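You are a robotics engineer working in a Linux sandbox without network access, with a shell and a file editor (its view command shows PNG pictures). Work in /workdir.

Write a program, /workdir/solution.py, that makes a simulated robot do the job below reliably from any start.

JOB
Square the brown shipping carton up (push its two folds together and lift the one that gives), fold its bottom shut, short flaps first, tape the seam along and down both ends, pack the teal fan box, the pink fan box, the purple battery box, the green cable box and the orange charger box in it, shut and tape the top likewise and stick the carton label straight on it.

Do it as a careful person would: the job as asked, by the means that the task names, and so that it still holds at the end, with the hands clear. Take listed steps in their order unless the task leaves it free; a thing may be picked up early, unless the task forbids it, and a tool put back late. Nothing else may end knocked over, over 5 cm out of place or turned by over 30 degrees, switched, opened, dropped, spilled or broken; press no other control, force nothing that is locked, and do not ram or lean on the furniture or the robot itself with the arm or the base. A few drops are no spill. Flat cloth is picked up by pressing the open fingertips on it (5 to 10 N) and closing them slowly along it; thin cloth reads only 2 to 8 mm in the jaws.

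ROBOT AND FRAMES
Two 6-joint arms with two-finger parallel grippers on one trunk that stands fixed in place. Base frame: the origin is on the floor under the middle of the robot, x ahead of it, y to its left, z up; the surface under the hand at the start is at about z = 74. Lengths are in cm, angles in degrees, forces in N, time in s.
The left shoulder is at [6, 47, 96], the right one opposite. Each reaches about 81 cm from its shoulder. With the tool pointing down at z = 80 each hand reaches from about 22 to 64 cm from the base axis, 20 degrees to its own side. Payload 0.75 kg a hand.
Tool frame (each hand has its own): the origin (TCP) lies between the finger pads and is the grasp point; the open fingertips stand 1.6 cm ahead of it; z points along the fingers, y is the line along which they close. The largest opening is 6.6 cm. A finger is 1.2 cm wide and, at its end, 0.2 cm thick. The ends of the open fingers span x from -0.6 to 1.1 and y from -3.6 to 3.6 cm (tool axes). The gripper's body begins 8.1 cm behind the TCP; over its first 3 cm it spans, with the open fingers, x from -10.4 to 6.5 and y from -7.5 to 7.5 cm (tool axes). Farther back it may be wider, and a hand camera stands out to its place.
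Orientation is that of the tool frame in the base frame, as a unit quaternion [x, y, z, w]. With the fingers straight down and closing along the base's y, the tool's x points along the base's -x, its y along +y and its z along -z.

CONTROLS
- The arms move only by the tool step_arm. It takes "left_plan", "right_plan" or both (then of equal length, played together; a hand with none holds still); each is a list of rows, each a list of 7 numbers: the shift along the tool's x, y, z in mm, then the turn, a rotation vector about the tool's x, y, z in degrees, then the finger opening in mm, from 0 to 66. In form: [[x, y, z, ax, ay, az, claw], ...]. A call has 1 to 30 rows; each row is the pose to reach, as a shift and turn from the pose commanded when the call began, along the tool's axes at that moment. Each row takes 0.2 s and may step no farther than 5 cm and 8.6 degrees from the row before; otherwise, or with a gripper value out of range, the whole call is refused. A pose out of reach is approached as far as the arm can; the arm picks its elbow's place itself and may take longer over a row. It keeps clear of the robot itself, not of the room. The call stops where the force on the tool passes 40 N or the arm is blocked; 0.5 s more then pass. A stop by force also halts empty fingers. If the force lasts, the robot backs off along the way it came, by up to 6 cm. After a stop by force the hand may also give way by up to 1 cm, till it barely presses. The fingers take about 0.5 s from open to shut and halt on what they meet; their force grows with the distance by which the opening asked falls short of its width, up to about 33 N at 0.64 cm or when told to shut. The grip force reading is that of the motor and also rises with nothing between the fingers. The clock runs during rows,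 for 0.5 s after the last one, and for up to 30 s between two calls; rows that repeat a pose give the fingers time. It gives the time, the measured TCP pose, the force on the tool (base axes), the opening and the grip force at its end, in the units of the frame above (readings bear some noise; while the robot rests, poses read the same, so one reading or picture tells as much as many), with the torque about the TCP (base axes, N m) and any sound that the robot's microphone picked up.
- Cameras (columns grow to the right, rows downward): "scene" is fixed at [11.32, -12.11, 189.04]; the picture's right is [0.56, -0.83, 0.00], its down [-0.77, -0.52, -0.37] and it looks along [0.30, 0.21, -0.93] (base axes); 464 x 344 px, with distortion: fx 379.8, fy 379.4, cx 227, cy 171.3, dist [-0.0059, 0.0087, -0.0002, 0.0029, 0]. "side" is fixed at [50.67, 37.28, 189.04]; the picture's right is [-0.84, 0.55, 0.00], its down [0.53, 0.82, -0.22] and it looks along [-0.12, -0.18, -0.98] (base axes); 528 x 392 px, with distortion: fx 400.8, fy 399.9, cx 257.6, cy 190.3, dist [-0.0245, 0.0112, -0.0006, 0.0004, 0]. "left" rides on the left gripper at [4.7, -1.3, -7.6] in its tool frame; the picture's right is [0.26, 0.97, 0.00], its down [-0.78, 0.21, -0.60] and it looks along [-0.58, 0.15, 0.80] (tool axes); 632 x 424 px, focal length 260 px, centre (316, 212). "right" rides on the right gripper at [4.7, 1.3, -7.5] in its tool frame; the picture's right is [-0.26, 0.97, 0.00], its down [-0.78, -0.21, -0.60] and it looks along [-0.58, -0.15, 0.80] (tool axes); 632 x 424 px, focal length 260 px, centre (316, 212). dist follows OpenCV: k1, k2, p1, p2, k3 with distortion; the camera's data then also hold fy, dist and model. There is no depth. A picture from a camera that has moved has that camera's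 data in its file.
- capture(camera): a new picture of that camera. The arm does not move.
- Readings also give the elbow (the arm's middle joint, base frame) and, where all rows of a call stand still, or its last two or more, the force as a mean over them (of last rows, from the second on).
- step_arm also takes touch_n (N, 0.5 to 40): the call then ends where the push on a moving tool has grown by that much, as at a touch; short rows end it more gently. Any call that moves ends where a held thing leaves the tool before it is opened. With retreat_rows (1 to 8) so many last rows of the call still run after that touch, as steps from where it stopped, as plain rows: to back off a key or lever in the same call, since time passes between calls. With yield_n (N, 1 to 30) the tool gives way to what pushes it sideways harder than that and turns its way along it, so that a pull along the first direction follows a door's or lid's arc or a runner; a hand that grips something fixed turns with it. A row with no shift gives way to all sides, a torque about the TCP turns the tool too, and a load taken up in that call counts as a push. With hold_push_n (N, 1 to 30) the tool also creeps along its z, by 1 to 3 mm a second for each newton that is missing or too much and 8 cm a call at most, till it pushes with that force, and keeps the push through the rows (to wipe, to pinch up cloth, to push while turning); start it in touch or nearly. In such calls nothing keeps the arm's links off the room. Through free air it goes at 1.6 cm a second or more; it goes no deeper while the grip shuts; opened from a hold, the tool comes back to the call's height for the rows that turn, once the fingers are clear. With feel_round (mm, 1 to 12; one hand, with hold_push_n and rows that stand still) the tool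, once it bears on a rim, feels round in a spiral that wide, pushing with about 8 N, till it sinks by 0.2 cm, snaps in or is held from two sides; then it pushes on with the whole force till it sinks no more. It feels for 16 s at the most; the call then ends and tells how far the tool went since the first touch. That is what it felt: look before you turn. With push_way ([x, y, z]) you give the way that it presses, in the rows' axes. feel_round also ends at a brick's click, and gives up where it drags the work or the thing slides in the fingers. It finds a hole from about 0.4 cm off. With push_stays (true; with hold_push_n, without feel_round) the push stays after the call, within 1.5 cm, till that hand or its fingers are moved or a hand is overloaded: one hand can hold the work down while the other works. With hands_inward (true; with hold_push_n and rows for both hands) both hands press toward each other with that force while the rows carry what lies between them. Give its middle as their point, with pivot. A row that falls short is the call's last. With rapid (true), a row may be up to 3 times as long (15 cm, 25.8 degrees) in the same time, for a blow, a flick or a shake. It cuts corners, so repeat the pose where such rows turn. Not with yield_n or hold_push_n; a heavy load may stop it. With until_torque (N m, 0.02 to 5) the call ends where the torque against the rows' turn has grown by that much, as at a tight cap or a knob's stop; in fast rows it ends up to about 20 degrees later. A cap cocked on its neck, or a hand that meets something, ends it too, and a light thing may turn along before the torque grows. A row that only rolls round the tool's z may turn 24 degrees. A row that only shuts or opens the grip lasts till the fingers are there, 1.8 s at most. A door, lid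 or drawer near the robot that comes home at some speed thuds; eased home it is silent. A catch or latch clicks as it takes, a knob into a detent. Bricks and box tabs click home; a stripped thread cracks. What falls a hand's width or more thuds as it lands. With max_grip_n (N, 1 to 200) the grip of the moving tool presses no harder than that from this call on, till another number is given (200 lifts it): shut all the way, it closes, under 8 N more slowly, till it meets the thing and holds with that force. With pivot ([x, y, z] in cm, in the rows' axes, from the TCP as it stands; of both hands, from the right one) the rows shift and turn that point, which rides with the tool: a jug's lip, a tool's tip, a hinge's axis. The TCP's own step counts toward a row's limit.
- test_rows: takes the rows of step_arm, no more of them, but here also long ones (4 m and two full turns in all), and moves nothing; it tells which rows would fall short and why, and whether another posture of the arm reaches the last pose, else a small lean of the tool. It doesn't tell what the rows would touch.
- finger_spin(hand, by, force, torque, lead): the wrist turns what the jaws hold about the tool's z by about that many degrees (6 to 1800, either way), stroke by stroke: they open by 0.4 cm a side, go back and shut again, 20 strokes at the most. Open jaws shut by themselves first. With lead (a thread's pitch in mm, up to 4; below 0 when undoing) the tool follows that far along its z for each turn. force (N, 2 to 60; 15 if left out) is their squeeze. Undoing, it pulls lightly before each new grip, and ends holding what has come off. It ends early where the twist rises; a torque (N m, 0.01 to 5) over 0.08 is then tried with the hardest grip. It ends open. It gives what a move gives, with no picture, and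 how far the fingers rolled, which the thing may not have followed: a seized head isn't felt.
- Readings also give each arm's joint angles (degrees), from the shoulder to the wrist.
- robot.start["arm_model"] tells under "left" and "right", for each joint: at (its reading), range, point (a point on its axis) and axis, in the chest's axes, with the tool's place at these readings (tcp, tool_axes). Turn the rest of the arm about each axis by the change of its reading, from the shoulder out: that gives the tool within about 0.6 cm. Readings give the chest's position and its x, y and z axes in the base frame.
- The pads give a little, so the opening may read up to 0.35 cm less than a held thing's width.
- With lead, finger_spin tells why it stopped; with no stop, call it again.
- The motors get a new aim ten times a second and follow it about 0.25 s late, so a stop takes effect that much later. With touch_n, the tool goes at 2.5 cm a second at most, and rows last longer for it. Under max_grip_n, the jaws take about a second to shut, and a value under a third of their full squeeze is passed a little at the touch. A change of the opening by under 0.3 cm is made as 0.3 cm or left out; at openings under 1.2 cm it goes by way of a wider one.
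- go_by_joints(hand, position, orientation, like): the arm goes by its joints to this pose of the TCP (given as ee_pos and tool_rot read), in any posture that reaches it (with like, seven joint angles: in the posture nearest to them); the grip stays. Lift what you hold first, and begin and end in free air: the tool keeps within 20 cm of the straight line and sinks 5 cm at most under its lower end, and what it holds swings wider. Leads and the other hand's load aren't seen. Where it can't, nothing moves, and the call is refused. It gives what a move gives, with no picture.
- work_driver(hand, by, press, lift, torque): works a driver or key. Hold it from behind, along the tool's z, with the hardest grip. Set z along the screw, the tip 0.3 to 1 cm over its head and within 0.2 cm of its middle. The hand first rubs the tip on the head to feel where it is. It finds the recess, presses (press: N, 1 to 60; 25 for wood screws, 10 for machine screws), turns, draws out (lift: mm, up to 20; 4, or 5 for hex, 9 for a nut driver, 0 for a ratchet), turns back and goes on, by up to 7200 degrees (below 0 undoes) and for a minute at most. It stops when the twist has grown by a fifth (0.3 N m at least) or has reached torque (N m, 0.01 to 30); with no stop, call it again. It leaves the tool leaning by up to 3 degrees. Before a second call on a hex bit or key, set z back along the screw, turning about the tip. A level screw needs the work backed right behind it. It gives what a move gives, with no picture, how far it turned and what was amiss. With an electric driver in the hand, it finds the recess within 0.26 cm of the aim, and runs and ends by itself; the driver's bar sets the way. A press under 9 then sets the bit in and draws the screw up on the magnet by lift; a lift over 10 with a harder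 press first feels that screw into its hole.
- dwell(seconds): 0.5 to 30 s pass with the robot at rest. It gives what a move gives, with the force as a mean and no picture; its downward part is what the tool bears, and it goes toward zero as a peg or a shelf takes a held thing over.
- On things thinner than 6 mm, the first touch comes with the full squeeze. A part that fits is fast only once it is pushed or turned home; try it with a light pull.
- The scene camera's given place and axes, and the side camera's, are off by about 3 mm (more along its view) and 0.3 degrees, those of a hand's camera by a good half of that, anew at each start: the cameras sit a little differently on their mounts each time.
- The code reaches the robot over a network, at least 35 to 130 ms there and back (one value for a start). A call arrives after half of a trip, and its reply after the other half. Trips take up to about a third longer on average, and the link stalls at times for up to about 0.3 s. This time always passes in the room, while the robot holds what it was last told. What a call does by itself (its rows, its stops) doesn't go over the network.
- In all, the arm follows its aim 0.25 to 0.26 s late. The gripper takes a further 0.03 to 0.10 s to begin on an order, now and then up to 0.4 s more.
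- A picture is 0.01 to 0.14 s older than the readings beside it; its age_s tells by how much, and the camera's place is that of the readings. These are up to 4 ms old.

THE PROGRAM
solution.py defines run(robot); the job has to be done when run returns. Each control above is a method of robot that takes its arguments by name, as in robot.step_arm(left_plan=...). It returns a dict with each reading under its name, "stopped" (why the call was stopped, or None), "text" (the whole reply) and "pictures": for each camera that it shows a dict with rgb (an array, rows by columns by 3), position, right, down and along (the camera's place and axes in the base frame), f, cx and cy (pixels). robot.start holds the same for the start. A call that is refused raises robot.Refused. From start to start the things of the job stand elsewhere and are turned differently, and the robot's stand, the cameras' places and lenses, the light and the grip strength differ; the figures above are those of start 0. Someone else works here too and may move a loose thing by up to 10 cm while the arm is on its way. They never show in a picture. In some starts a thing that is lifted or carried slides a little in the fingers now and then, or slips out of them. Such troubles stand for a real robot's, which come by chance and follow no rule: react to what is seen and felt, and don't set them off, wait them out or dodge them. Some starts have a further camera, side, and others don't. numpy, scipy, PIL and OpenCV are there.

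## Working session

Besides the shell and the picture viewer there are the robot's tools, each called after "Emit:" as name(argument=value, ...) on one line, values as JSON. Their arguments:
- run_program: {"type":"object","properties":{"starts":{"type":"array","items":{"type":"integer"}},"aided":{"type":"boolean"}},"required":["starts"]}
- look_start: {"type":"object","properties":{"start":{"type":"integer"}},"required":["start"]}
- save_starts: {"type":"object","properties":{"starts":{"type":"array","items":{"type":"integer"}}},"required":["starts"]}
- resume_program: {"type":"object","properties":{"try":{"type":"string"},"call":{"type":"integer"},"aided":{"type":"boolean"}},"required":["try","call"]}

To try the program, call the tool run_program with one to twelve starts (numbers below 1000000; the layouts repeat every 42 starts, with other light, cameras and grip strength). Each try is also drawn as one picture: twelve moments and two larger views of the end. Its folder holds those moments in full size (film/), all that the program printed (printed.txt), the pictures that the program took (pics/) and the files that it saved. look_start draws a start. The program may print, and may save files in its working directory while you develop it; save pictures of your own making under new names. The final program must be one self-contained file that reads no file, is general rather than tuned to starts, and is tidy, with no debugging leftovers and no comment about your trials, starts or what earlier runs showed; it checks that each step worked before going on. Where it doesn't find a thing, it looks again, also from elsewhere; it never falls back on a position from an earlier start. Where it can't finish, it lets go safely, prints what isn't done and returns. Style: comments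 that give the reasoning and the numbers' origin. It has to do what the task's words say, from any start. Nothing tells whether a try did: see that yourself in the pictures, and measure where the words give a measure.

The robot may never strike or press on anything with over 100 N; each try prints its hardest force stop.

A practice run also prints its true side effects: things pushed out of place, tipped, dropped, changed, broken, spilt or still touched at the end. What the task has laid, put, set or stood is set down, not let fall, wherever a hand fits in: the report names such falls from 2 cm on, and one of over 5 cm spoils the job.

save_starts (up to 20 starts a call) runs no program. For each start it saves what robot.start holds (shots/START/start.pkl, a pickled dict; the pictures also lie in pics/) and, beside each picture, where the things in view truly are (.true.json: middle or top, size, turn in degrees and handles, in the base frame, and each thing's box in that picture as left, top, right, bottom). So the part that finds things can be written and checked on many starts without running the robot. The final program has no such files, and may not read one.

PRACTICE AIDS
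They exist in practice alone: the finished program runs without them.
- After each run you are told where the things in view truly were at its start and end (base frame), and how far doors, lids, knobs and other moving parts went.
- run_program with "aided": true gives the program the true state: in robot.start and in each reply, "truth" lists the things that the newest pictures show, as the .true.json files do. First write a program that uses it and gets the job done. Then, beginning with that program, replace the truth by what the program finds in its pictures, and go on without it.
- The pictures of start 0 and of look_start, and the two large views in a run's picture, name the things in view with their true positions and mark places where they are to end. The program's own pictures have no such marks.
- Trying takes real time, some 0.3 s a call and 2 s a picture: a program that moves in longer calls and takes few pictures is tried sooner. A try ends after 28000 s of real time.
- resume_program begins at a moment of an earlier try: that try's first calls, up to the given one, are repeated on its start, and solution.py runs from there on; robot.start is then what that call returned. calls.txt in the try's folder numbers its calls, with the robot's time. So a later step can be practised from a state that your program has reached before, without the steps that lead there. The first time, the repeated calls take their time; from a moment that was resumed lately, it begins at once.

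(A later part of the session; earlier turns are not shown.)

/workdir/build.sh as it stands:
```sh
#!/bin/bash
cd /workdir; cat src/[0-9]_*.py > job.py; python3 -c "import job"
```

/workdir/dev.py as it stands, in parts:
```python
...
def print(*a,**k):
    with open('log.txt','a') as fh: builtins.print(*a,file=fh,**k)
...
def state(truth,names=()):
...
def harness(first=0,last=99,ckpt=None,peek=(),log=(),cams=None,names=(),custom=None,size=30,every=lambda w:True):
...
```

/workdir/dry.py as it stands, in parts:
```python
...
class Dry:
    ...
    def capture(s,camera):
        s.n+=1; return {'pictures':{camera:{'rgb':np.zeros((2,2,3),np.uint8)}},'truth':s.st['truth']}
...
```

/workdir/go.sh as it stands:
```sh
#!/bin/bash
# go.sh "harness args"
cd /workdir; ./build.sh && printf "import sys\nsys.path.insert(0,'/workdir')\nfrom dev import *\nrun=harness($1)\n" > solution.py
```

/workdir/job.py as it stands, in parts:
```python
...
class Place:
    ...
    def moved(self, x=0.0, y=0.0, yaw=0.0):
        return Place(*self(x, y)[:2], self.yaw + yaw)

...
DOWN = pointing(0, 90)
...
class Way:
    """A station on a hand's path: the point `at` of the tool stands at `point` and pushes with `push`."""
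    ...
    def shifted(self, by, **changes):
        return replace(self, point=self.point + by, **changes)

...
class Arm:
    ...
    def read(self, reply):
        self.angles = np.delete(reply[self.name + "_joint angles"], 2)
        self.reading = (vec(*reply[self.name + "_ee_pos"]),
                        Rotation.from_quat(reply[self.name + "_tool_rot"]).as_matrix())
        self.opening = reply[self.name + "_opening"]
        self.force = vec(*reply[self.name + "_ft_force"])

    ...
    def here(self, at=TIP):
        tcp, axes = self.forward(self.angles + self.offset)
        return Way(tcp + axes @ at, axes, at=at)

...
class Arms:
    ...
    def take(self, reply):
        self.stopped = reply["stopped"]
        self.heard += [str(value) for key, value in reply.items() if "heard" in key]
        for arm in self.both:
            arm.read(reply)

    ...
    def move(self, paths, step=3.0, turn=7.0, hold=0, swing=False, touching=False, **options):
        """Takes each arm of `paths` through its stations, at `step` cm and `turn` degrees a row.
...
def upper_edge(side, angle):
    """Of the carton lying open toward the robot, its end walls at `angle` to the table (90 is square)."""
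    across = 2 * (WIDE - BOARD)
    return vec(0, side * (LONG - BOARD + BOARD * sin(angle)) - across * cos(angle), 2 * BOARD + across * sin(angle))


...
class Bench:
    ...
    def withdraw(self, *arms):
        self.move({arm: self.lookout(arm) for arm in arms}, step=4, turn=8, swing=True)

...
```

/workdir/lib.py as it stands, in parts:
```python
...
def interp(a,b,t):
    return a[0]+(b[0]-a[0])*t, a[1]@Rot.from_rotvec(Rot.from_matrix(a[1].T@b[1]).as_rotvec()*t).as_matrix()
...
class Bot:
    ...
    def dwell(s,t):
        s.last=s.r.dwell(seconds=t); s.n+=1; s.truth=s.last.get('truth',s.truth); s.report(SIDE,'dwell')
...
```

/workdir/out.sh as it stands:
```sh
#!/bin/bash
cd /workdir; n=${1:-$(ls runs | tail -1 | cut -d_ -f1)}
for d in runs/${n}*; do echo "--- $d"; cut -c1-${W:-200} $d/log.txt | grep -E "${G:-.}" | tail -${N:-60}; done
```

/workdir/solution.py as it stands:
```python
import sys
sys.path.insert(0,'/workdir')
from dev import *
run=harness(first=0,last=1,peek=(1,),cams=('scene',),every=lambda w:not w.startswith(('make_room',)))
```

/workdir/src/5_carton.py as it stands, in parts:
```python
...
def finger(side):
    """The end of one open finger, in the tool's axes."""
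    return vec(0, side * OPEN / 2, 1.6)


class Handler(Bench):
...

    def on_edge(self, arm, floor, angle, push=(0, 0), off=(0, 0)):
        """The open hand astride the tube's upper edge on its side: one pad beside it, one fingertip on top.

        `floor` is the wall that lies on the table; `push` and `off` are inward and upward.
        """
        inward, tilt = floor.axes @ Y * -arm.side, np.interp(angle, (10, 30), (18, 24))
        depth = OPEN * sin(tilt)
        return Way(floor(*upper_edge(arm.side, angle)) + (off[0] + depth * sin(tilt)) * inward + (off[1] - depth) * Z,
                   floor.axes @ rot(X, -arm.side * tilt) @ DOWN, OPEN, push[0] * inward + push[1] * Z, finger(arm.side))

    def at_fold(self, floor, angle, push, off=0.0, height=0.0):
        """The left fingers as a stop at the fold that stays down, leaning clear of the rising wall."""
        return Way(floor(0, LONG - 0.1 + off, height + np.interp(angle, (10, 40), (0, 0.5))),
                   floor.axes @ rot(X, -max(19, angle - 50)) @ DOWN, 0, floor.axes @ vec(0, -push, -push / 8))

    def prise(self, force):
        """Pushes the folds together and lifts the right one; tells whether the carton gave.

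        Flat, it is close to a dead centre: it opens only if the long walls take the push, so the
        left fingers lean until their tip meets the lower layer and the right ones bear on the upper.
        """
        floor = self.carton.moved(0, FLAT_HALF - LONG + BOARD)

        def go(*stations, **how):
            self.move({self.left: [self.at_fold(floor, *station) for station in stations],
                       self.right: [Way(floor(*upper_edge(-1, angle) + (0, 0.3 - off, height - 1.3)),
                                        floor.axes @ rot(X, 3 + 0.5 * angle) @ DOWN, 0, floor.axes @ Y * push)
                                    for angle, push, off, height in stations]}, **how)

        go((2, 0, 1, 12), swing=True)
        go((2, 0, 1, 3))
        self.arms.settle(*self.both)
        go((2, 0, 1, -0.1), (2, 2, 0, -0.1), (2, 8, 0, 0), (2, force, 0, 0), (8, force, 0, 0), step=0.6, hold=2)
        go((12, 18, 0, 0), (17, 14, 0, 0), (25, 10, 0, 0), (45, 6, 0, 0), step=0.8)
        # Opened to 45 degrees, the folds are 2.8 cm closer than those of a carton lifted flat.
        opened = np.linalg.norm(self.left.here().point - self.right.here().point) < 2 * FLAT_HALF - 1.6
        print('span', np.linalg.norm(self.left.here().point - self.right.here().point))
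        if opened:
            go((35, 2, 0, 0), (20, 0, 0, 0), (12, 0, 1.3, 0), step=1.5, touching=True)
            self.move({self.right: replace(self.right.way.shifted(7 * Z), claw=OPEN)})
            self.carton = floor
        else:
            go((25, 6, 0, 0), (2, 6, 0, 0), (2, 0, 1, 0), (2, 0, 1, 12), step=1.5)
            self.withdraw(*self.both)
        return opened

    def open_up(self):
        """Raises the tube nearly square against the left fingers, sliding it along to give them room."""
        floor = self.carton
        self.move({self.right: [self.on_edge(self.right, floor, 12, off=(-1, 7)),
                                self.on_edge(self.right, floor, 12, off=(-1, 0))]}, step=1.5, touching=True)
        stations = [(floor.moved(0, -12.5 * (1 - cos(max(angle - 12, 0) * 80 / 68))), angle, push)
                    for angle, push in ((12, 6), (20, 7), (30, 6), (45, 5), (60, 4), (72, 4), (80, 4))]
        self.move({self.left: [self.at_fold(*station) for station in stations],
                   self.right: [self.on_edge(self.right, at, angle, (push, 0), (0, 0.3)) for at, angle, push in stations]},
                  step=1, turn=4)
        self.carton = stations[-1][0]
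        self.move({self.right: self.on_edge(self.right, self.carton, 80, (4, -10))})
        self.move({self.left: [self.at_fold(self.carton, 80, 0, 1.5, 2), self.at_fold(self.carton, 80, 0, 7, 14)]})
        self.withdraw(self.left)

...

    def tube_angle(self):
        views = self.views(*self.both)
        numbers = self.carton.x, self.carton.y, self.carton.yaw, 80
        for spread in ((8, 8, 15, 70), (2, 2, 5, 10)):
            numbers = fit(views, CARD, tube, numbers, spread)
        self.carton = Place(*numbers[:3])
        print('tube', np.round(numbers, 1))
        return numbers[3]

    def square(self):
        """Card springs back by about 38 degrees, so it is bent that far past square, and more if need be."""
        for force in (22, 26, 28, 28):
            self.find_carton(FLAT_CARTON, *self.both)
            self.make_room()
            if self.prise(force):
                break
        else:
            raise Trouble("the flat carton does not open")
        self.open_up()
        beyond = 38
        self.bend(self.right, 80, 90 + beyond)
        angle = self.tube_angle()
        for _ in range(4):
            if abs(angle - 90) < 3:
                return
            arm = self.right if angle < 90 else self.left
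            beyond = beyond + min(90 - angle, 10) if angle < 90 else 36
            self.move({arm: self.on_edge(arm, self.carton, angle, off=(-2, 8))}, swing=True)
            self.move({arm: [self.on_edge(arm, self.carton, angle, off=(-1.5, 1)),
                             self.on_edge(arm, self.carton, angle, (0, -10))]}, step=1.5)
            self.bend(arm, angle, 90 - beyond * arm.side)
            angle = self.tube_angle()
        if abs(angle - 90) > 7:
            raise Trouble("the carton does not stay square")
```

```bash
cd /workdir; python3 - <<'E'
p='src/5_carton.py'; s=open(p).read()
s=s.replace("""            go((35, 2, 0, 0), (20, 0, 0, 0), (12, 0, 1.3, 0), step=1.5, touching=True)
""","""            go((62, 5, 0, 0), (45, 2, 0, 0), (30, 0, 0, 0), (15, 0, 1.3, 0), step=1.5, touching=True)
""")
old=s[s.index('        floor = self.carton\n        self.move({self.right: [self.on_edge'):s.index('        self.move({self.left: [self.at_fold(*station)')]
new='''        floor = self.carton
        self.move({self.right: [self.on_edge(self.right, floor, 12, off=(-1, 9)),
                                self.on_edge(self.right, floor, 12, off=(-1, -0.3))]}, step=1.5, touching=True)
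        slide = np.clip(floor.y - 3, 10, 16.5)
        stations = [(floor.moved(0, np.interp(angle, (25, 80), (0, -slide))), angle, push)
                    for angle, push in ((12, 4), (25, 6), (45, 5), (60, 4), (72, 4), (80, 4))]
'''
s=s.replace(old,new)
s=s.replace("        print('span', np.linalg.norm(self.left.here().point - self.right.here().point))\n","")
open(p,'w').write(s)
E
./go.sh "first=1,last=1,ckpt='071',peek=(1,),cams=('scene',),every=lambda w:not w.startswith(('make_room','go'))"
```

```text
(no output)
```

Emit:
resume_program(try="071_start13", call=26, aided=true)

```text
start 13: the program ran to its end; ended at 82 s after 34 calls; force stops 0; side effects: none; picture: runs/072_start13/film.png
truly, at the start (base frame, cm): brown shipping carton middle [31.7, 21.4, 74.2], turned -85.0 degrees; teal fan box middle [54.3, 35.9, 77.3], turned 176.0 degrees; brown shipping carton inside top [27.3, 21.0, 83.3], turned -85.0 degrees; pink fan box middle [52.5, 50.7, 77.3], turned -108.0 degrees; purple battery box middle [24.6, 47.3, 75.2], turned 79.0 degrees; green cable box middle [35.6, 38.8, 75.2], turned -166.0 degrees; orange charger box middle [32.9, 48.0, 75.7], turned -128.0 degrees; carton label middle [59.6, -34.6, 81.5], turned -96.0 degrees; brown shipping carton back wall middle [33.1, 3.4, 75.2], turned to 178.0 degrees (shut 90.0, open 0.0); brown shipping carton back bottom flap middle [23.5, 2.7, 75.2], turned to 0.0 degrees (shut 90.0, open 0.0); brown shipping carton right wall middle [33.4, -0.1, 74.5], turned to 2.0 degrees (shut 90.0, open 0.0); brown shipping carton right bottom flap middle [24.2, -0.8, 74.5], turned to -0.0 degrees (shut 90.0, open 0.0); brown shipping carton back top flap middle [42.7, 4.2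, 75.2], turned to 0.0 degrees (shut 90.0, open 0.0); brown shipping carton right top flap middle [42.6, 0.7, 74.5], turned to -0.0 degrees (shut 90.0, open 0.0); brown shipping carton front bottom flap middle [22.1, 20.6, 74.2], turned to 0.0 degrees (shut 90.0, open 0.0); brown shipping carton left wall middle [31.4, 24.9, 74.9], turned to 2.0 degrees (shut 90.0, open 0.0)
truly, at the end (base frame, cm): brown shipping carton middle [32.9, 12.6, 74.2], turned -85.0 degrees; teal fan box middle [54.7, 35.9, 77.3], turned 177.0 degrees; brown shipping carton inside top [28.4, 12.2, 83.3], turned -85.0 degrees; pink fan box middle [52.5, 50.7, 77.3], turned -108.0 degrees; purple battery box middle [24.6, 47.3, 75.2], turned 79.0 degrees; green cable box middle [35.6, 38.8, 75.2], turned -166.0 degrees; orange charger box middle [32.9, 48.0, 75.7], turned -128.0 degrees; carton label middle [59.6, -34.6, 81.5], turned -96.0 degrees; brown shipping carton right wall middle [34.5, -7.5, 79.2], turned to 33.5 degrees (shut 90.0, open 0.0); brown shipping carton back wall middle [34.1, -2.4, 84.5], turned to 146.5 degrees (shut 90.0, open 0.0); brown shipping carton right bottom flap middle [25.3, -8.2, 79.2], turned to -0.0 degrees (shut 90.0, open 0.0); brown shipping carton right top flap middle [43.7, -6.7, 79.2], turned to 0.0 degrees (shut 90.0, open 0.0); brown shipping carton back bottom flap middle [24.5, -3.1, 84.5], turned to 0.0 degrees (shut 90.0, open 0.0); brown shipping carton back top flap middle [43.7, -1.6, 84.5], turned to 0.0 degrees (shut 90.0, open 0.0); red tape gun middle [39.1, -28.4, 76.9], turned 11.0 degrees; brown shipping carton front bottom flap middle [23.3, 11.8, 74.2], turned to 0.2 degrees (shut 90.0, open 0.0)
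truly, parts that move: brown shipping carton back wall turns from 90 (shut) to 0 (open) degrees: 178 at the start, 68.3 to 178 on the way, 146.5 at the end; brown shipping carton back bottom flap turns from 90 (shut) to 0 (open) degrees: 0 at the start, 0 to 0 on the way, 0 at the end; brown shipping carton right wall turns from 90 (shut) to 0 (open) degrees: 2 at the start, 2 to 111.7 on the way, 33.5 at the end; brown shipping carton right bottom flap turns from 90 (shut) to 0 (open) degrees: -0 at the start, -0 to -0 on the way, -0 at the end; brown shipping carton back top flap turns from 90 (shut) to 0 (open) degrees: 0 at the start, 0 to 0 on the way, 0 at the end; brown shipping carton right top flap turns from 90 (shut) to 0 (open) degrees: -0 at the start, -0 to -0 on the way, 0 at the end; brown shipping carton front bottom flap turns from 90 (shut) to 0 (open) degrees: 0 at the start, -1 to 0.2 on the way, 0.2 at the end; brown shipping carton left wall turns from 90 (shut) to 0 (open) degrees: 2 at the start, 2 to 111.7 on the way, 36.2 at the end
```

```bash
cd /workdir; ./out.sh
```

```text
--- runs/072_start13
roomiest Place(x=np.float64(32.55321705567451), y=np.float64(12.176741008544179), yaw=np.float64(4.846069573373484)) 0.0
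#37 prise:914 R e[-0.1 -0.1 -0.5] F[-0 1 -4] o6.6 | bw170 lw10 rw10
#39 open_up:924 R e[0.1 0.3 0.3] F[1 0 2] o6.6 | bw170 lw10 rw10
#41 open_up:929 L e[-0.1 0.2 -0.1] F[-1 5 -0] o0.0 R e[0.0 0.1 0.3] F[1 -4 -2] o6.6 | bw101 lw79 rw79
#43 open_up:933 R e[-0.0 -0.0 -0.2] F[1 -2 12] o6.6 | bw99 lw81 rw81
#45 open_up:934 L e[-0.4 0.2 0.0] F[0 0 -4] o0.0 | bw100 lw80 rw80
#48 bend:939 R e[-0.1 1.2 1.8] F[-0 0 16] o6.6 | bw68 lw112 rw112
#50 bend:942 R e[-0.2 -0.1 -0.1] F[1 1 -2] o6.6 | C[32.9 12.5 74.2]-85/0 bw144 lw36 rw36
tube [32.9 11.8  4.2 37.1]
#57 square:974 R e[-0.2 -0.0 -0.2] F[-3 -2 2] o6.6 | C[32.9 12.5 74.2]-85/0 bw144 lw36 rw36
#59 square:975 R e[-0.4 -0.6 -1.0] F[-3 -3 3] o6.6 | C[32.9 12.6 74.2]-85/0 bw146 rw34
#60 bend:939 R e[1.4 -24.1 -5.5] F[-3 -3 3] o6.6 | C[32.9 12.6 74.2]-85/0 bw146 rw34
FAILED in 1 call 60 Trouble('the right hand does not reach [33. 14. 84.]') ['square:977', 'bend:939', 'move:274', 'joints:212']
```

```bash
cd /workdir; for r in 014 015 016 017 018 019; do echo "== $r"; ls runs/${r}*/ | tr '\n' ' '; echo; cut -c1-220 runs/${r}*/printed.txt | tail -12; done; cat runs/016*/solution.py | head -70
```

```text
== 014
b_left.pkl b_left.png b_right.pkl b_right.png b_scene.pkl b_scene.png calls.txt film film.png pics printed.txt solution.py sq_left.pkl sq_left.png sq_right.pkl sq_right.png sq_scene.pkl sq_scene.png sq_side.pkl sq_side.png 
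    T C [31.7, 21.5, 74.3] -85/0 bw 178.0 lw 2.0 rw 2.0
#18  L p[30.7 34.0 75.7] e[0.6 2.1 -0.2] r[1 -0 2] F[-2 21 1] op 0.0/23 R p[34.8 -9.1 76.1] e[2.8 -3.6 -2.0] r[-3 1 -3] F[7 -16 -4] op 0.0/24
    T C [31.7, 21.4, 74.2] -85/0 bw 177.4 lw 2.7 rw 2.7
#20  L p[30.6 34.0 75.6] e[0.6 2.4 -0.2] r[1 0 2] F[-3 23 6] op 0.0/23 R p[34.8 -9.0 76.8] e[3.1 -4.1 -2.0] r[-4 1 -3] F[6 -18 -2] op 0.0/25
    T C [31.7, 21.4, 74.2] -85/0 bw 175.1 lw 4.9 rw 4.9
#22  L p[30.7 34.0 75.6] e[0.6 2.6 -0.3] r[1 0 2] F[-4 24 6] op 0.0/23 R p[34.8 -9.0 76.8] e[3.6 -4.7 -2.2] r[-4 1 -4] F[8 -20 -3] op 0.0/25
    T C [31.7, 21.4, 74.2] -85/0 bw 175.1 lw 4.9 rw 4.9
#24  L p[30.7 34.1 75.6] e[0.7 2.9 -0.4] r[1 0 3] F[-4 26 6] op 0.0/23 R p[34.9 -9.0 76.8] e[4.0 -5.2 -2.4] r[-5 1 -4] F[5 -25 -3] op 0.0/24
    T C [31.7, 21.4, 74.2] -85/0 bw 175.0 lw 5.0 rw 5.0
#26  L p[30.7 34.0 75.6] e[0.8 3.1 -0.4] r[1 0 3] F[0 -0 0] op 0.0/23 R p[34.8 -9.0 76.9] e[4.4 -5.8 -2.5] r[-5 1 -4] F[-2 -3 0] op 0.0/25 STOP
    {'stopped in row 3 (right hand)': 'the arm was blocked (hand on something outside); the commanded pose is now the measured on'}
    T C [31.8, 21.4, 74.2] -85/0 bw 178.0 lw 2.0 rw 2.0
== 015
calls.txt film film.png log.pkl pics printed.txt solution.py t10_scene.pkl t10_scene.png t10_side.pkl t10_side.png t15_scene.pkl t15_scene.png t15_side.pkl t15_side.png t25_scene.pkl t25_scene.png t25_side.pkl t25_side.png t40_scene.pkl t40_scene.png t40_side.pkl t40_side.png t60_scene.pkl t60_scene.png t60_side.pkl t60_side.png t6_scene.pkl t6_scene.png t6_side.pkl t6_side.png 
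    T C [31.9, 21.8, 74.2] -86/0 bw 178.0 lw 2.0 rw 2.0
#10  L p[30.7 34.1 75.8] e[1.3 2.9 -0.3] r[2 -1 2] F[-2 31 5] op 0.0/22 R p[33.9 -8.8 77.2] e[3.9 -4.9 -2.5] r[-5 0 -3] F[7 -25 -2] op 0.0/25
    T C [31.8, 21.7, 74.2] -86/0 bw 174.0 lw 6.0 rw 6.0
#13  L p[30.8 34.1 75.8] e[1.2 2.5 -0.2] r[2 -1 2] F[-3 27 5] op 0.0/23 R p[33.9 -8.6 79.2] e[3.0 -3.6 -1.8] r[-3 0 -2] F[6 -20 -0] op 0.0/25
    T C [31.9, 21.7, 74.2] -86/0 bw 167.6 lw 12.4 rw 12.4
#16  L p[31.1 33.5 75.8] e[1.2 2.1 -0.1] r[2 -1 2] F[-1 18 2] op 0.0/23 R p[34.2 -8.2 82.8] e[2.4 -2.2 -0.8] r[-1 -0 -2] F[4 -12 3] op 0.0/25
    T C [32.1, 21.1, 74.2] -85/0 bw 155.5 lw 24.5 rw 24.5
#19  L p[31.1 31.6 75.7] e[0.8 1.3 -0.0] r[1 -1 1] F[-3 14 8] op 0.0/23 R p[34.0 -7.6 87.0] e[1.3 -0.9 -0.2] r[-0 -0 -1] F[3 -6 3] op 0.0/25
    T C [32.1, 19.1, 74.2] -85/0 bw 139.2 lw 40.8 rw 40.8
#22  L p[31.1 31.5 75.7] e[0.5 4.4 0.3] r[9 -0 1] F[0 -1 2] op 0.0/23 R p[33.8 -7.6 87.7] e[0.9 -1.1 -3.4] r[-5 -1 -1] F[-1 -3 2] op 0.0/24 STOP
    {'stopped in row 3 (left hand)': 'the force on the tool passed its limit at 40 N (the readings are from after the stop); the'}
    T C [32.1, 18.9, 74.4] -86/1 bw 139.7 lw 40.3 rw 40.3
== 016
calls.txt film film.png log.pkl pics printed.txt r40_scene.pkl r40_scene.png r40_side.pkl r40_side.png r50_scene.pkl r50_scene.png r50_side.pkl r50_side.png r60_scene.pkl r60_scene.png r60_side.pkl r60_side.png r70_scene.pkl r70_scene.png r70_side.pkl r70_side.png r80_scene.pkl r80_scene.png r80_side.pkl r80_side.png solution.py t45_scene.pkl t45_scene.png t45_side.pkl t45_side.png t60_scene.pkl t60_scene.png t60_side.pkl t60_side.png t75_scene.pkl t75_scene.png t75_side.pkl t75_side.png t90_scene.pkl t90_scene.png t90_side.pkl t90_side.png 
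#13  R p[33.1 -8.9 90.2] e[-1.4 0.9 -0.2] r[0 1 1] F[4 2 -1] op 0.0/25
    T C [32.0, 7.1, 74.4] -86/1 bw 97.2 lbf -1.4 lw 82.8 rw 82.8
#16  R p[33.5 -11.8 90.1] e[-1.2 1.0 -0.3] r[0 1 1] F[3 3 -2] op 0.0/26
    T C [31.9, 7.0, 74.7] -86/2 bw 109.8 lbf -1.4 lw 70.2 rw 70.2
#19  R p[33.7 -14.6 90.2] e[-1.2 1.1 -0.2] r[0 1 1] F[4 2 -2] op 0.0/25
    T C [32.1, 6.8, 74.6] -85/2 bw 119.0 lbf -1.3 lw 61.0 rw 61.0
#22  R p[34.0 -17.1 90.3] e[-1.1 1.2 -0.1] r[1 1 1] F[3 3 -2] op 0.0/25
    T C [32.1, 6.8, 74.2] -85/0 bw 156.2 lbf -1.3 lw 23.8 rw 23.8
#25  R p[34.2 -19.3 90.3] e[-1.1 1.2 -0.1] r[1 1 1] F[4 3 -1] op 0.0/25
    T C [32.1, 6.8, 74.2] -85/0 bw 156.2 lbf -1.3 lw 23.8 rw 23.8
#28 dwell L p[30.9 19.7 75.9] e[-0.7 -1.0 0.2] r[-0 1 -1] F[-0 1 2] op 0.0/23 R p[34.2 -19.3 90.3] e[-1.2 1.1 -0.1] r[1 1 1] F[4 1 -2] op 0.0/26
    T C [32.1, 6.8, 74.2] -85/0 bw 156.2 lbf -1.3 lw 23.8 rw 23.8
== 017
calls.txt film film.png log.pkl o115_105_scene.pkl o115_105_scene.png o115_105_side.pkl o115_105_side.png o115_115_scene.pkl o115_115_scene.png o115_115_side.pkl o115_115_side.png o115_90_scene.pkl o115_90_scene.png o115_90_side.pkl o115_90_side.png o135_105_scene.pkl o135_105_scene.png o135_105_side.pkl o135_105_side.png o135_135_scene.pkl o135_135_scene.png o135_135_side.pkl o135_135_side.png o135_90_scene.pkl o135_90_scene.png o135_90_side.pkl o135_90_side.png pics printed.txt solution.py 
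#19  L p[30.6 20.9 92.1] e[-0.3 0.2 -0.2] r[1 0 -0] F[-4 8 2] op 0.0/23 R p[33.2 -6.2 93.4] e[-0.1 0.1 1.0] r[1 -0 0] F[-5 -9 14] op 0.0/25
#20  L p[30.5 25.3 91.2] e[0.0 -0.0 -0.6] r[1 0 -1] F[4 1 -2] op 0.0/23 R p[32.7 -1.4 92.8] e[-0.2 0.3 1.1] r[1 -0 0] F[-2 -5 12] op 0.0/25
    T C [32.3, 7.3, 74.2] -86/0 bw 74.9 lbf -1.4 lw 105.1 rw 105.1
#23  L p[30.1 32.9 87.5] e[0.3 -0.5 0.4] r[-0 -1 -0] F[-0 -0 7] op 0.0/23 R p[32.8 6.2 88.5] e[0.7 -0.2 1.4] r[1 -1 -0] F[-4 -12 13] op 0.0/25
    T C [33.2, 6.5, 74.7] -85/3 bw 45.0 lbf 0.6 lw 135.0 rw 135.0
#26  L p[30.6 20.9 92.3] e[-0.3 0.2 -0.0] r[0 0 -0] F[-3 3 2] op 0.0/23 R p[33.1 -6.4 91.3] e[-0.1 -0.0 -1.1] r[-1 1 0] F[4 4 -1] op 0.0/25
    T C [33.0, 1.5, 74.2] -85/0 bw 70.8 lbf -1.5 lw 109.2 rw 109.2
#29  L p[30.5 24.2 92.1] e[-0.1 -0.5 -0.2] r[0 0 -0] F[4 -2 -2] op 0.0/23 R p[33.4 -10.2 91.4] e[-0.3 0.1 -0.9] r[-1 1 1] F[4 3 -1] op 0.0/25
    T C [33.0, 1.5, 74.2] -85/0 bw 83.6 lbf -1.5 lw 96.4 rw 96.4
#31 dwell L p[30.4 24.3 92.1] e[-0.1 -0.4 -0.2] r[0 0 -0] F[3 -2 -1] op 0.0/23 R p[33.3 -10.3 91.5] e[-0.3 0.1 -0.9] r[-1 1 1] F[2 2 -2] op 0.0/25
    T C [33.0, 1.5, 74.2] -85/0 bw 83.8 lbf -1.5 lw 96.2 rw 96.2
#33  L p[30.5 20.8 92.3] e[-0.4 0.0 -0.1] r[0 0 -0] F[-3 3 0] op 0.0/23 R p[32.8 -6.6 92.1] e[-0.5 -0.3 -0.2] r[-0 0 0] F[-4 -4 0] op 0.0/25
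== 018
calls.txt e_scene.pkl e_scene.png e_side.pkl e_side.png film film.png log.pkl pics printed.txt solution.py 
    T C [33.0, 1.5, 74.2] -85/0 bw 91.7 lbf -1.5 lw 88.3 rw 88.3
[ 33.16 -15.1   91.47] [ 3.1  2.  -2.3]
    T C [33.0, 1.5, 74.2] -85/0 bw 99.3 lbf -1.5 lw 80.7 rw 80.7
[ 33.31 -17.65  91.6 ] [ 3.6  3.1 -2. ]
    T C [33.0, 1.5, 74.2] -85/0 bw 99.5 lbf -1.5 lw 80.5 rw 80.5
[ 33.35 -20.1   91.55] [ 3.8  3.5 -1.3]
    T C [33.0, 1.5, 74.2] -85/0 bw 99.5 lbf -1.5 lw 80.5 rw 80.5
[ 33.32 -22.63  91.51] [ 4.7  2.2 -1.9]
    T C [33.0, 1.5, 74.2] -85/0 bw 99.5 lbf -1.5 lw 80.5 rw 80.5
[ 33.39 -25.08  91.57] [ 3.7  1.9 -1.2]
    T C [33.0, 1.5, 74.2] -85/0 bw 99.5 lbf -1.5 lw 80.5 rw 80.5
    T C [33.0, 1.5, 74.2] -85/0 bw 99.5 lbf -1.5 lw 80.5 rw 80.5
== 019
calls.txt film film.png log.pkl pics printed.txt solution.py tu0_scene.pkl tu0_scene.png tu0_side.pkl tu0_side.png tu1_scene.pkl tu1_scene.png tu1_side.pkl tu1_side.png tu2_scene.pkl tu2_scene.png tu2_side.pkl tu2_side.png tu3_scene.pkl tu3_scene.png tu3_side.pkl tu3_side.png 
#15  L p[40.8 23.4 87.8] e[0.0 -0.3 -0.6] r[-0 0 -0] F[5 -0 -3] op 6.6/0 R p[41.1 -15.7 88.9] e[0.3 0.0 0.5] r[0 -1 -0] F[1 1 2] op 6.6/0
    T C [32.3, 5.5, 74.2] -83/0 btf 2.2 bw 141.7 lw 38.3 rtf -1.2 rw 38.3
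    T carton {'centre': [32.3, 5.5, 74.2], 'yaw': -83.0, 'tilt': 0, 'foot_top_z': [74.0, 74.4]}
    T carton inside {'top': [27.9, 4.9, 83.4], 'yaw': -83.0}
    T carton label {'centre': [59.6, -34.6, 81.5], 'yaw': -96.0, 'tilt': 0, 'foot_top_z': [81.4, 81.6]}
    T carton back top flap {'centre': [43.7, -7.3, 85.6], 'handles': [[47.4, -6.8, 85.4]], 'axis': [-0.13, 0.99, 0.0], 'pivot': [39.2, -7.9, 85.7], 'now': 2.2}
    T carton right top flap {'centre': [44.0, -12.9, 79.7], 'handles': [[47.7, -12.5, 79.7]], 'axis': [0.1, -0.78, 0.62], 'pivot': [39.5, -13.4, 79.8], 'now': -1.2}
    T carton back wall {'centre': [34.1, -8.5, 85.7], 'axis': [-0.99, -0.13, 0.0], 'pivot': [35.8, -20.9, 85.5], 'now': 141.7}
    T carton right wall {'centre': [34.9, -14.1, 79.8], 'axis': [-0.99, -0.13, 0.0], 'pivot': [33.9, -6.9, 74.3], 'now': 38.3}
    T carton left top flap {'centre': [40.7, 12.2, 80.1], 'handles': [[44.4, 12.7, 80.1]], 'axis': [-0.1, 0.78, -0.62], 'pivot': [36.2, 11.6, 80.1], 'now': 0.0}
    T carton left wall {'centre': [31.6, 11.0, 80.1], 'axis': [-0.99, -0.13, 0.0], 'pivot': [32.5, 3.9, 85.6], 'now': 38.3}
    T carton back bottom flap {'centre': [24.6, -9.8, 85.7], 'handles': [[21.4, -14.3, 85.7]], 'axis': [0.13, -0.99, 0.0], 'pivot': [29.1, -9.2, 85.7], 'now': 0.0}
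import sys
sys.path.insert(0,'/workdir')
from exp import *
def run(robot):
    b=Bot(robot)
    c={'centre':[31.7,21.4,74.2],'yaw':-85}
    C=rot(Z,c['yaw']+90); o=vec(*c['centre'][:2],74)
    def P(x,y,z): return o+C@vec(x,y,z)
    def hand(h,y,z,tilt,x=0,F=None):
        s=SIDE[h]
        R=C@rot(X,s*tilt)@DOWN
        p=P(x,y,z)-1.8*R[:,2]
        if F is not None: p,R=loaded(h,p,R,C@F,b.q(h))
        return p,R,0
    def yl(th): return 12.7-18*(1-np.cos(np.radians(min(th,90))))*0.8
    def both(th,f,lift=0):
        a=np.radians(th)
        yr=yl(th)-43.4+18*(1-np.cos(a))
        return dict(right=hand('right',yr,-0.8+18*(np.sin(a)-0.035),12+min(th,90)*0.3,F=vec(0,f,lift)),left=hand('left',yl(th),0.4,min(48,12+th*0.5),F=vec(0,-f,0)))
    for th,f in ((45,6),(60,4),(75,3),(90,3)):
        b.move(**both(th,f,1),step=0.8,turn=3,hold=1)
        b.shot('scene','side',name=f't{th}'); b.flaps()
        if b.last['stopped']: return
    for th in (80,70,60,50,40):
        b.move(right=hand('right',yl(90)-25.4-18*np.cos(np.radians(th)),15,39),step=0.8,hold=1)
        b.shot('scene','side',name=f'r{th}'); b.flaps()
    b.dwell(5); b.shot('scene'); b.flaps()
```

View /workdir/runs/072_start13/peek0.png

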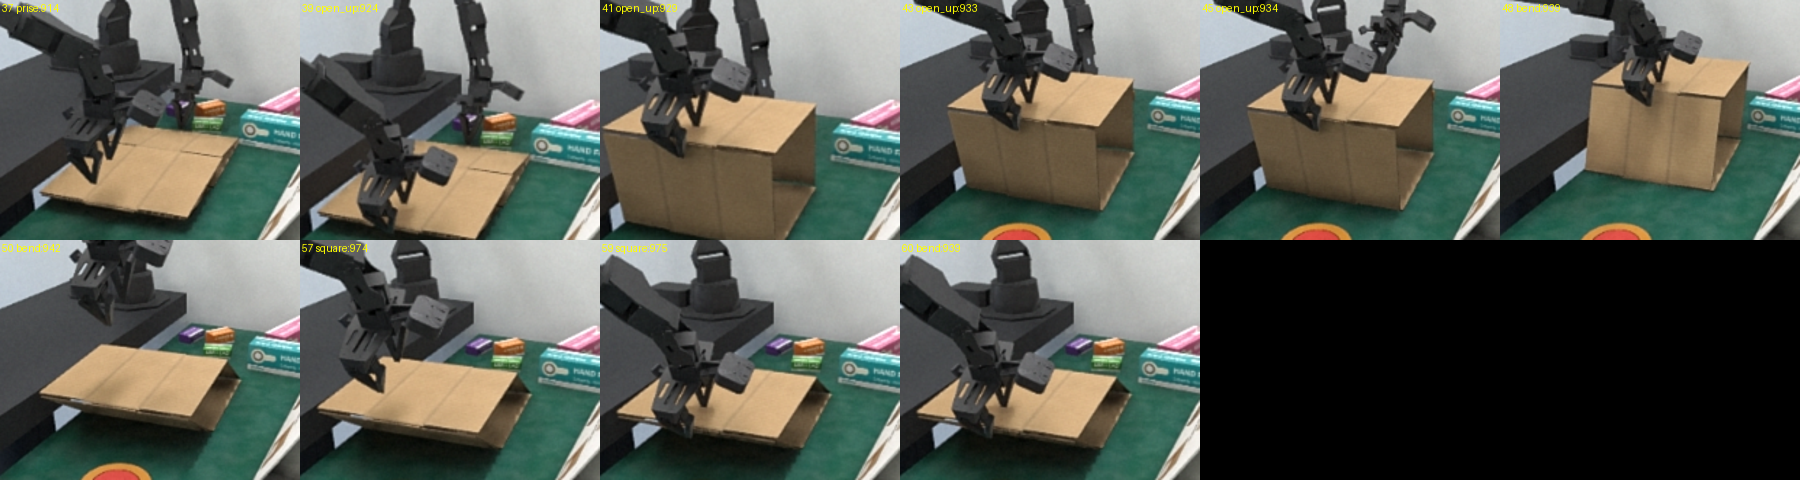

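```bash
cd /workdir; for r in $(seq -w 18 58); do d=$(ls -d runs/0${r}*); echo "$r: $(grep -oE '(lw|rw) [0-9.]+' $d/printed.txt | awk '{printf "%d ",$2}' | tr ' ' '\n' | uniq | tr '\n' ' ' | cut -c1-120)"; done; cat runs/017*/solution.py | tail -22; cat runs/020*/solution.py | tail -20;  cat runs/021*/solution.py | tail -30
```

```text
18: 88 80 
19: 84 80 84 38 
20: 91 80 85 34 
21: 91 119 86 80 36 
22: 124 129 128 127 128 
23: 80 90 92 93 92 
24: 91 90 89 
25: 
26: 90 
27: 89 87 
28: 87 89 101 103 
29: 91 41 44 47 45 41 39 42 
30: 91 88 89 
31: 88 91 90 87 
32: 88 87 
33: 88 87 90 89 
34: 88 87 
35: 88 87 89 87 
36: 88 90 91 
37: 91 92 91 89 
38: 91 88 87 89 
39: 91 88 
40: 88 89 87 88 89 
41: 88 87 92 87 
42: 88 89 87 89 
43: 88 89 87 88 
44: 88 89 88 87 
45: 88 89 
46: 88 89 87 
47: 88 89 
48: 89 
49: 89 
50: 89 
51: 89 
52: 
53: 
54: 
55: 89 87 
56: 89 
57: 
58: 
        s=SIDE[h]
        R=C@rot(X,s*tilt)@DOWN
        p=P(x,y,z)-1.8*R[:,2]
        if F is not None: p,R=loaded(h,p,R,C@F,b.q(h))
        return p,R,0
    b.quiet=True
    b.move(left=hand('left',18,4,48),step=1.5)
    b.shot('scene'); b.flaps()
    b.move(left=hand('left',18,17,30),step=1.5)
    def both(th,gap=0):
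        a=np.radians(th); y=-18*np.cos(a); z=18*np.sin(a)
        return dict(right=hand('right',y-12.7-gap,z-1.2,30),left=hand('left',y+12.7+gap,z-1.2,30))
    b.quiet=False
    b.move(**both(94),step=1)
    b.shot('scene'); b.flaps()
    for top in (115,135):
        for th in (105,top,90):
            b.move(**both(th),step=0.8,hold=1)
            b.shot('scene','side',name=f'o{top}_{th}'); b.flaps()
        b.move(**both(90,4),step=0.8,hold=5); b.shot('scene'); b.flaps()
        b.dwell(5); b.shot('scene'); b.flaps()
        b.move(**both(90),step=0.8,hold=1)
import sys
sys.path.insert(0,'/workdir')
from exp import *
def run(robot):
    b=Bot(robot)
    rise=lambda a:14.1*np.sin(np.radians(a))+9.4*np.cos(np.radians(a))
    tumble(b,vec(33.2,0,83.3),5,vec(0,0,2.5),vec(38,4,88.1),0,rise)
    b.show('wall','carton')
import sys
sys.path.insert(0,'/workdir')
from exp import *
def run(robot):
    b=Bot(robot)
    rise=lambda a:14.1*np.sin(np.radians(a))+9.4*np.cos(np.radians(a))
    tumble(b,vec(33.2,0,83.3),5,vec(0,0,2.5),vec(38,4,88.1),0,rise)
```

```bash
cd /workdir; python3 - <<'E'
p='src/5_carton.py'; s=open(p).read()
old=s[s.index('    def on_edge('):s.index('    def at_fold(')]
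new='''    def on_edge(self, floor, angle, push=(0, 0), off=(0, 0)):
        """The open right hand astride the tube's upper edge: one pad beside it, one fingertip on top.

        `floor` is the wall that lies on the table; `push` and `off` are inward and upward.
        """
        tilt = np.interp(angle, (10, 30), (18, 24))
        depth = OPEN * sin(tilt)
        return Way(floor(*upper_edge(-1, angle) + (0, off[0] + depth * sin(tilt), off[1] - depth)),
                   floor.axes @ rot(X, tilt) @ DOWN, OPEN, floor.axes @ vec(0, *push), finger(-1))

'''
s=s.replace(old,new)
old=s[s.index('    def open_up('):s.index('    def tube_angle(')]
new='''    def open_up(self, sagged):
        """Raises the tube against the left fingers, sliding it along to give them room, and holds it."""
        floor = self.carton
        self.move({self.right: [self.on_edge(floor, sagged, off=(-1, 9)), self.on_edge(floor, sagged, off=(-1, -0.3))]},
                  step=1.5, touching=True)
        slide = np.clip(floor.y - 3, 0, 16.5)
        stations = [(floor.moved(0, np.interp(angle, (max(sagged, 25), 80), (0, -slide))), angle, 5)
                    for angle in np.linspace(sagged, 80, 6)]
        self.move({self.left: [self.at_fold(*station) for station in stations],
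                   self.right: [self.on_edge(at, angle, (push, 0), (0, 0.3)) for at, angle, push in stations]},
                  step=1, turn=4)
        self.carton = stations[-1][0]
        self.move({self.right: self.on_edge(self.carton, 80, (3, -8))})

    def overbend(self, to):
        """The left fingertips take the top wall over and lean the tube far past square, as card springs back."""
        floor = self.carton

        def on_top(angle, push=0.0, height=0.0):
            return Way(floor(*upper_edge(1, angle) + (0, -5, height)), floor.axes @ DOWN, 0, -push * Z)

        aside = self.at_fold(floor, 80, 0, 3, 3)
        self.move({self.left: [self.at_fold(floor, 80, 0, 1.5, 1.5), aside, aside.shifted(19 * Z), on_top(80, 0, 4)]})
        self.move({self.left: on_top(80, 7)}, step=1)
        self.move({self.right: [self.on_edge(floor, 80, off=(-1, 1)), self.on_edge(floor, 80, off=(-5, 7))]})
        self.move({self.left: [on_top(angle, np.interp(angle, (100, 125), (7, 2))) for angle in np.linspace(80, to, 8)]},
                  step=1, hold=3)
        self.move({self.left: [*(on_top(angle, 2) for angle in np.linspace(to, 92, 6)), on_top(92, 0, 6)]}, step=1)
        self.withdraw(*self.both)

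'''
s=s.replace(old,new)
old=s[s.index('        self.open_up()\n'):]
new='''        self.open_up(11)
        self.overbend(140)
        angle = self.tube_angle()
'''
s=s.replace(old,new)
open(p,'w').write(s)
E
./go.sh "first=1,last=1,ckpt='071',peek=(1,),cams=('scene',),every=lambda w:not w.startswith(('make_room','go'))"
```

```text
(no output)
```

Emit:
resume_program(try="071_start13", call=26, aided=true)

```text
start 13: the program ran to its end; ended at 81 s after 32 calls; force stops 0; side effects: none; picture: runs/073_start13/film.png
truly, at the start (base frame, cm): brown shipping carton middle [31.7, 21.4, 74.2], turned -85.0 degrees; teal fan box middle [54.3, 35.9, 77.3], turned 176.0 degrees; brown shipping carton inside top [27.3, 21.0, 83.3], turned -85.0 degrees; pink fan box middle [52.5, 50.7, 77.3], turned -108.0 degrees; purple battery box middle [24.6, 47.3, 75.2], turned 79.0 degrees; green cable box middle [35.6, 38.8, 75.2], turned -166.0 degrees; orange charger box middle [32.9, 48.0, 75.7], turned -128.0 degrees; carton label middle [59.6, -34.6, 81.5], turned -96.0 degrees; brown shipping carton back wall middle [33.1, 3.4, 75.2], turned to 178.0 degrees (shut 90.0, open 0.0); brown shipping carton back bottom flap middle [23.5, 2.7, 75.2], turned to 0.0 degrees (shut 90.0, open 0.0); brown shipping carton right wall middle [33.4, -0.1, 74.5], turned to 2.0 degrees (shut 90.0, open 0.0); brown shipping carton right bottom flap middle [24.2, -0.8, 74.5], turned to -0.0 degrees (shut 90.0, open 0.0); brown shipping carton back top flap middle [42.7, 4.2, 75.2], turned to 0.0 degrees (shut 90.0, open 0.0); brown shipping carton right top flap middle [42.6, 0.7, 74.5], turned to -0.0 degrees (shut 90.0, open 0.0); brown shipping carton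 front bottom flap middle [22.1, 20.6, 74.2], turned to 0.0 degrees (shut 90.0, open 0.0); brown shipping carton left wall middle [31.4, 24.9, 74.9], turned to 2.0 degrees (shut 90.0, open 0.0)
truly, at the end (base frame, cm): brown shipping carton middle [33.4, 5.0, 74.2], turned -86.0 degrees; teal fan box middle [54.6, 35.8, 77.3], turned 177.0 degrees; pink fan box middle [52.5, 50.7, 77.3], turned -108.0 degrees; purple battery box middle [24.6, 47.3, 75.2], turned 79.0 degrees; green cable box middle [35.6, 38.8, 75.2], turned -166.0 degrees; orange charger box middle [32.9, 48.0, 75.7], turned -128.0 degrees; carton label middle [59.6, -34.6, 81.5], turned -96.0 degrees; brown shipping carton back bottom flap middle [24.2, -1.0, 91.7], turned to 0.0 degrees (shut 90.0, open 0.0); brown shipping carton back wall middle [33.8, -0.4, 91.7], turned to 107.6 degrees (shut 90.0, open 0.0); brown shipping carton right bottom flap middle [25.2, -10.9, 82.9], turned to -0.0 degrees (shut 90.0, open 0.0); brown shipping carton right wall middle [34.4, -10.3, 82.9], turned to 72.4 degrees (shut 90.0, open 0.0); brown shipping carton left wall middle [32.7, 15.0, 83.0], turned to 72.4 degrees (shut 90.0, open 0.0); brown shipping carton left bottom flap middle [23.5, 14.3, 83.0], turned to 0.4 degrees (shut 90.0, open 0.0); brown shipping carton back top flap middle [43.4, 0.3, 91.7], turned to 0.0 degrees (shut 90.0, open 0.0); brown shipping carton right top flap middle [43.7, -9.7, 82.9], turned to 0.0 degrees (shut 90.0, open 0.0); brown shipping carton left top flap middle [42.0, 15.6, 83.0], turned to 0.0 degrees (shut 90.0, open 0.0)
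truly, parts that move: brown shipping carton back wall turns from 90 (shut) to 0 (open) degrees: 178 at the start, 45 to 178 on the way, 107.6 at the end; brown shipping carton back bottom flap turns from 90 (shut) to 0 (open) degrees: 0 at the start, 0 to 0 on the way, 0 at the end; brown shipping carton right wall turns from 90 (shut) to 0 (open) degrees: 2 at the start, 2 to 135 on the way, 72.4 at the end; brown shipping carton right bottom flap turns from 90 (shut) to 0 (open) degrees: -0 at the start, -0 to -0 on the way, -0 at the end; brown shipping carton back top flap turns from 90 (shut) to 0 (open) degrees: 0 at the start, 0 to 0 on the way, 0 at the end; brown shipping carton right top flap turns from 90 (shut) to 0 (open) degrees: -0 at the start, -0 to -0 on the way, 0 at the end; brown shipping carton front bottom flap turns from 90 (shut) to 0 (open) degrees: 0 at the start, -0.3 to 0.2 on the way, 0.2 at the end; brown shipping carton left wall turns from 90 (shut) to 0 (open) degrees: 2 at the start, 2 to 135 on the way, 72.4 at the end
```

```bash
cd /workdir; ./out.sh
```

```text
--- runs/073_start13
roomiest Place(x=np.float64(32.54821673535136), y=np.float64(12.174681132686722), yaw=np.float64(4.832921933599835)) 0.0
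#37 prise:914 R e[-0.0 -0.2 -0.5] F[-0 1 -3] o6.6 | bw170 lw10 rw10
#39 open_up:924 R e[0.0 0.3 0.3] F[1 0 2] o6.6 | bw170 lw10 rw10
#41 open_up:929 L e[-0.1 0.3 -0.0] F[-3 9 -1] o0.0 R e[0.1 0.0 0.3] F[1 -6 -1] o6.6 | bw101 lw79 rw79
#43 open_up:933 R e[0.2 -0.1 -0.1] F[1 -4 7] o6.6 | bw100 lw80 rw80
#45 overbend:943 L e[-0.3 0.4 -0.2] F[-2 4 -2] o0.0 | bw100 lw80 rw80
#47 overbend:944 L e[-0.0 -0.1 -0.2] F[0 -0 12] o0.0 | bw100 lw80 rw80
#49 overbend:945 R e[-0.1 -0.1 0.1] F[0 1 -2] o6.6 | bw101 lw79 rw79
#51 overbend:946 L e[0.3 -0.0 0.3] F[2 -0 3] o0.0 | C[33.3 5.1 75.0]-87/4 bw45 lw135 rw135
#53 overbend:948 L e[0.1 0.0 -0.1] F[0 0 -3] o0.0 | bw107 lw73 rw73
tube [33.2  4.7  3.4 72.5]
== 1 squaring the carton: call 58 t=80 cpu=1 carton 33.2 4.7 3 | C[33.4 5.0 74.2]-86/0 bw108 lw72 rw72
```

```bash
cd /workdir; cat runs/073*/calls.txt | sed -n 36,50p | cut -c1-120; cat > solution.py <<'E'
import sys
sys.path.insert(0,'/workdir')
from dev import *
def test(J,P):
    L,R=J.both; floor=J.carton
    th=lambda:([t['now'] for t in P.truth if t['name'].endswith(('left wall','right wall'))]+[180-t['now'] for t in P.truth if t['name'].endswith('back wall')])[0]
    def on_top(angle, push=0.0, height=0.0):
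        return Way(floor(*upper_edge(1, angle) + (0, -5, height)), floor.axes @ DOWN, 0, -push * Z)
    def see(w): P.capture(camera='scene'); print(w,round(th(),1),state(P.truth))
    J.arms.take(P.dwell(seconds=20)); see('after 20 s')
    for hold,back in ((0,100),(6,100),(0,92),(20,100)):
        a=th()
        J.move({L:on_top(a,0,4)},swing=True); J.move({L:on_top(a,7)},step=1); see('down')
        J.move({L:[on_top(x,np.interp(x,(100,125),(7,2))) for x in np.linspace(a,137,8)]},step=1,hold=1); see('max')
        if hold: J.arms.take(P.dwell(seconds=hold))
        for x in (120,110,back):
            J.move({L:on_top(x,2)},step=1); see(x)
        J.move({L:on_top(back,0,1)},step=.3); see('up')
        J.move({L:on_top(back,0,4)}); see('off')
        J.arms.take(P.dwell(seconds=10)); see(f'after hold {hold}')
run=harness(first=2,ckpt='073',custom=test)
E
```

```text
36 50.3 s step_arm
37 50.3 s capture
38 52.9 s step_arm
39 53.0 s capture
40 58.7 s step_arm
41 58.8 s capture
42 60.0 s step_arm
43 60.0 s capture
44 63.6 s step_arm
45 63.6 s capture
46 65.0 s step_arm
47 65.1 s capture
48 66.8 s step_arm
49 66.9 s capture
50 72.5 s step_arm
```

Emit:
resume_program(try="073_start13", call=58, aided=true)

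```text
start 13: the program ran to its end; ended at 228 s after 72 calls; force stops 0; side effects: none; picture: runs/074_start13/film.png
truly, at the start (base frame, cm): brown shipping carton middle [31.7, 21.4, 74.2], turned -85.0 degrees; teal fan box middle [54.3, 35.9, 77.3], turned 176.0 degrees; brown shipping carton inside top [27.3, 21.0, 83.3], turned -85.0 degrees; pink fan box middle [52.5, 50.7, 77.3], turned -108.0 degrees; purple battery box middle [24.6, 47.3, 75.2], turned 79.0 degrees; green cable box middle [35.6, 38.8, 75.2], turned -166.0 degrees; orange charger box middle [32.9, 48.0, 75.7], turned -128.0 degrees; carton label middle [59.6, -34.6, 81.5], turned -96.0 degrees; brown shipping carton back wall middle [33.1, 3.4, 75.2], turned to 178.0 degrees (shut 90.0, open 0.0); brown shipping carton back bottom flap middle [23.5, 2.7, 75.2], turned to 0.0 degrees (shut 90.0, open 0.0); brown shipping carton right wall middle [33.4, -0.1, 74.5], turned to 2.0 degrees (shut 90.0, open 0.0); brown shipping carton right bottom flap middle [24.2, -0.8, 74.5], turned to -0.0 degrees (shut 90.0, open 0.0); brown shipping carton back top flap middle [42.7, 4.2, 75.2], turned to 0.0 degrees (shut 90.0, open 0.0); brown shipping carton right top flap middle [42.6, 0.7, 74.5], turned to -0.0 degrees (shut 90.0, open 0.0); brown shipping carton front bottom flap middle [22.1, 20.6, 74.2], turned to 0.0 degrees (shut 90.0, open 0.0); brown shipping carton left wall middle [31.4, 24.9, 74.9], turned to 2.0 degrees (shut 90.0, open 0.0)
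truly, at the end (base frame, cm): brown shipping carton middle [33.6, 3.9, 74.2], turned -87.0 degrees; teal fan box middle [54.6, 35.8, 77.3], turned 177.0 degrees; brown shipping carton inside top [29.1, 3.7, 83.3], turned -87.0 degrees; pink fan box middle [52.5, 50.7, 77.3], turned -108.0 degrees; purple battery box middle [24.6, 47.3, 75.2], turned 79.0 degrees; green cable box middle [35.6, 38.8, 75.2], turned -166.0 degrees; orange charger box middle [32.9, 48.0, 75.7], turned -128.0 degrees; carton label middle [59.6, -34.6, 81.5], turned -96.0 degrees; brown shipping carton back wall middle [33.5, 5.5, 92.5], turned to 84.8 degrees (shut 90.0, open 0.0); brown shipping carton back bottom flap middle [23.9, 5.1, 92.5], turned to 0.0 degrees (shut 90.0, open 0.0); brown shipping carton left wall middle [33.0, 17.4, 83.3], turned to 95.2 degrees (shut 90.0, open 0.0); brown shipping carton back top flap middle [43.1, 5.9, 92.5], turned to 0.0 degrees (shut 90.0, open 0.0); brown shipping carton left bottom flap middle [23.7, 16.9, 83.3], turned to 0.3 degrees (shut 90.0, open 0.0); brown shipping carton left top flap middle [42.2, 17.8, 83.3], turned to 0.0 degrees (shut 90.0, open 0.0); brown shipping carton right wall middle [34.1, -8.0, 83.3], turned to 95.2 degrees (shut 90.0, open 0.0); brown shipping carton front bottom flap middle [23.9, 3.4, 74.2], turned to 0.1 degrees (shut 90.0, open 0.0)
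truly, parts that move: brown shipping carton back wall turns from 90 (shut) to 0 (open) degrees: 178 at the start, 45 to 178 on the way, 84.8 at the end; brown shipping carton back bottom flap turns from 90 (shut) to 0 (open) degrees: 0 at the start, 0 to 0 on the way, 0 at the end; brown shipping carton right wall turns from 90 (shut) to 0 (open) degrees: 2 at the start, 2 to 135 on the way, 95.2 at the end; brown shipping carton right bottom flap turns from 90 (shut) to 0 (open) degrees: -0 at the start, -0 to -0 on the way, -0 at the end; brown shipping carton back top flap turns from 90 (shut) to 0 (open) degrees: 0 at the start, 0 to 0 on the way, 0 at the end; brown shipping carton right top flap turns from 90 (shut) to 0 (open) degrees: -0 at the start, -0 to -0 on the way, 0 at the end; brown shipping carton front bottom flap turns from 90 (shut) to 0 (open) degrees: 0 at the start, -0.3 to 0.2 on the way, 0.1 at the end; brown shipping carton left wall turns from 90 (shut) to 0 (open) degrees: 2 at the start, 2 to 135 on the way, 95.2 at the end
```

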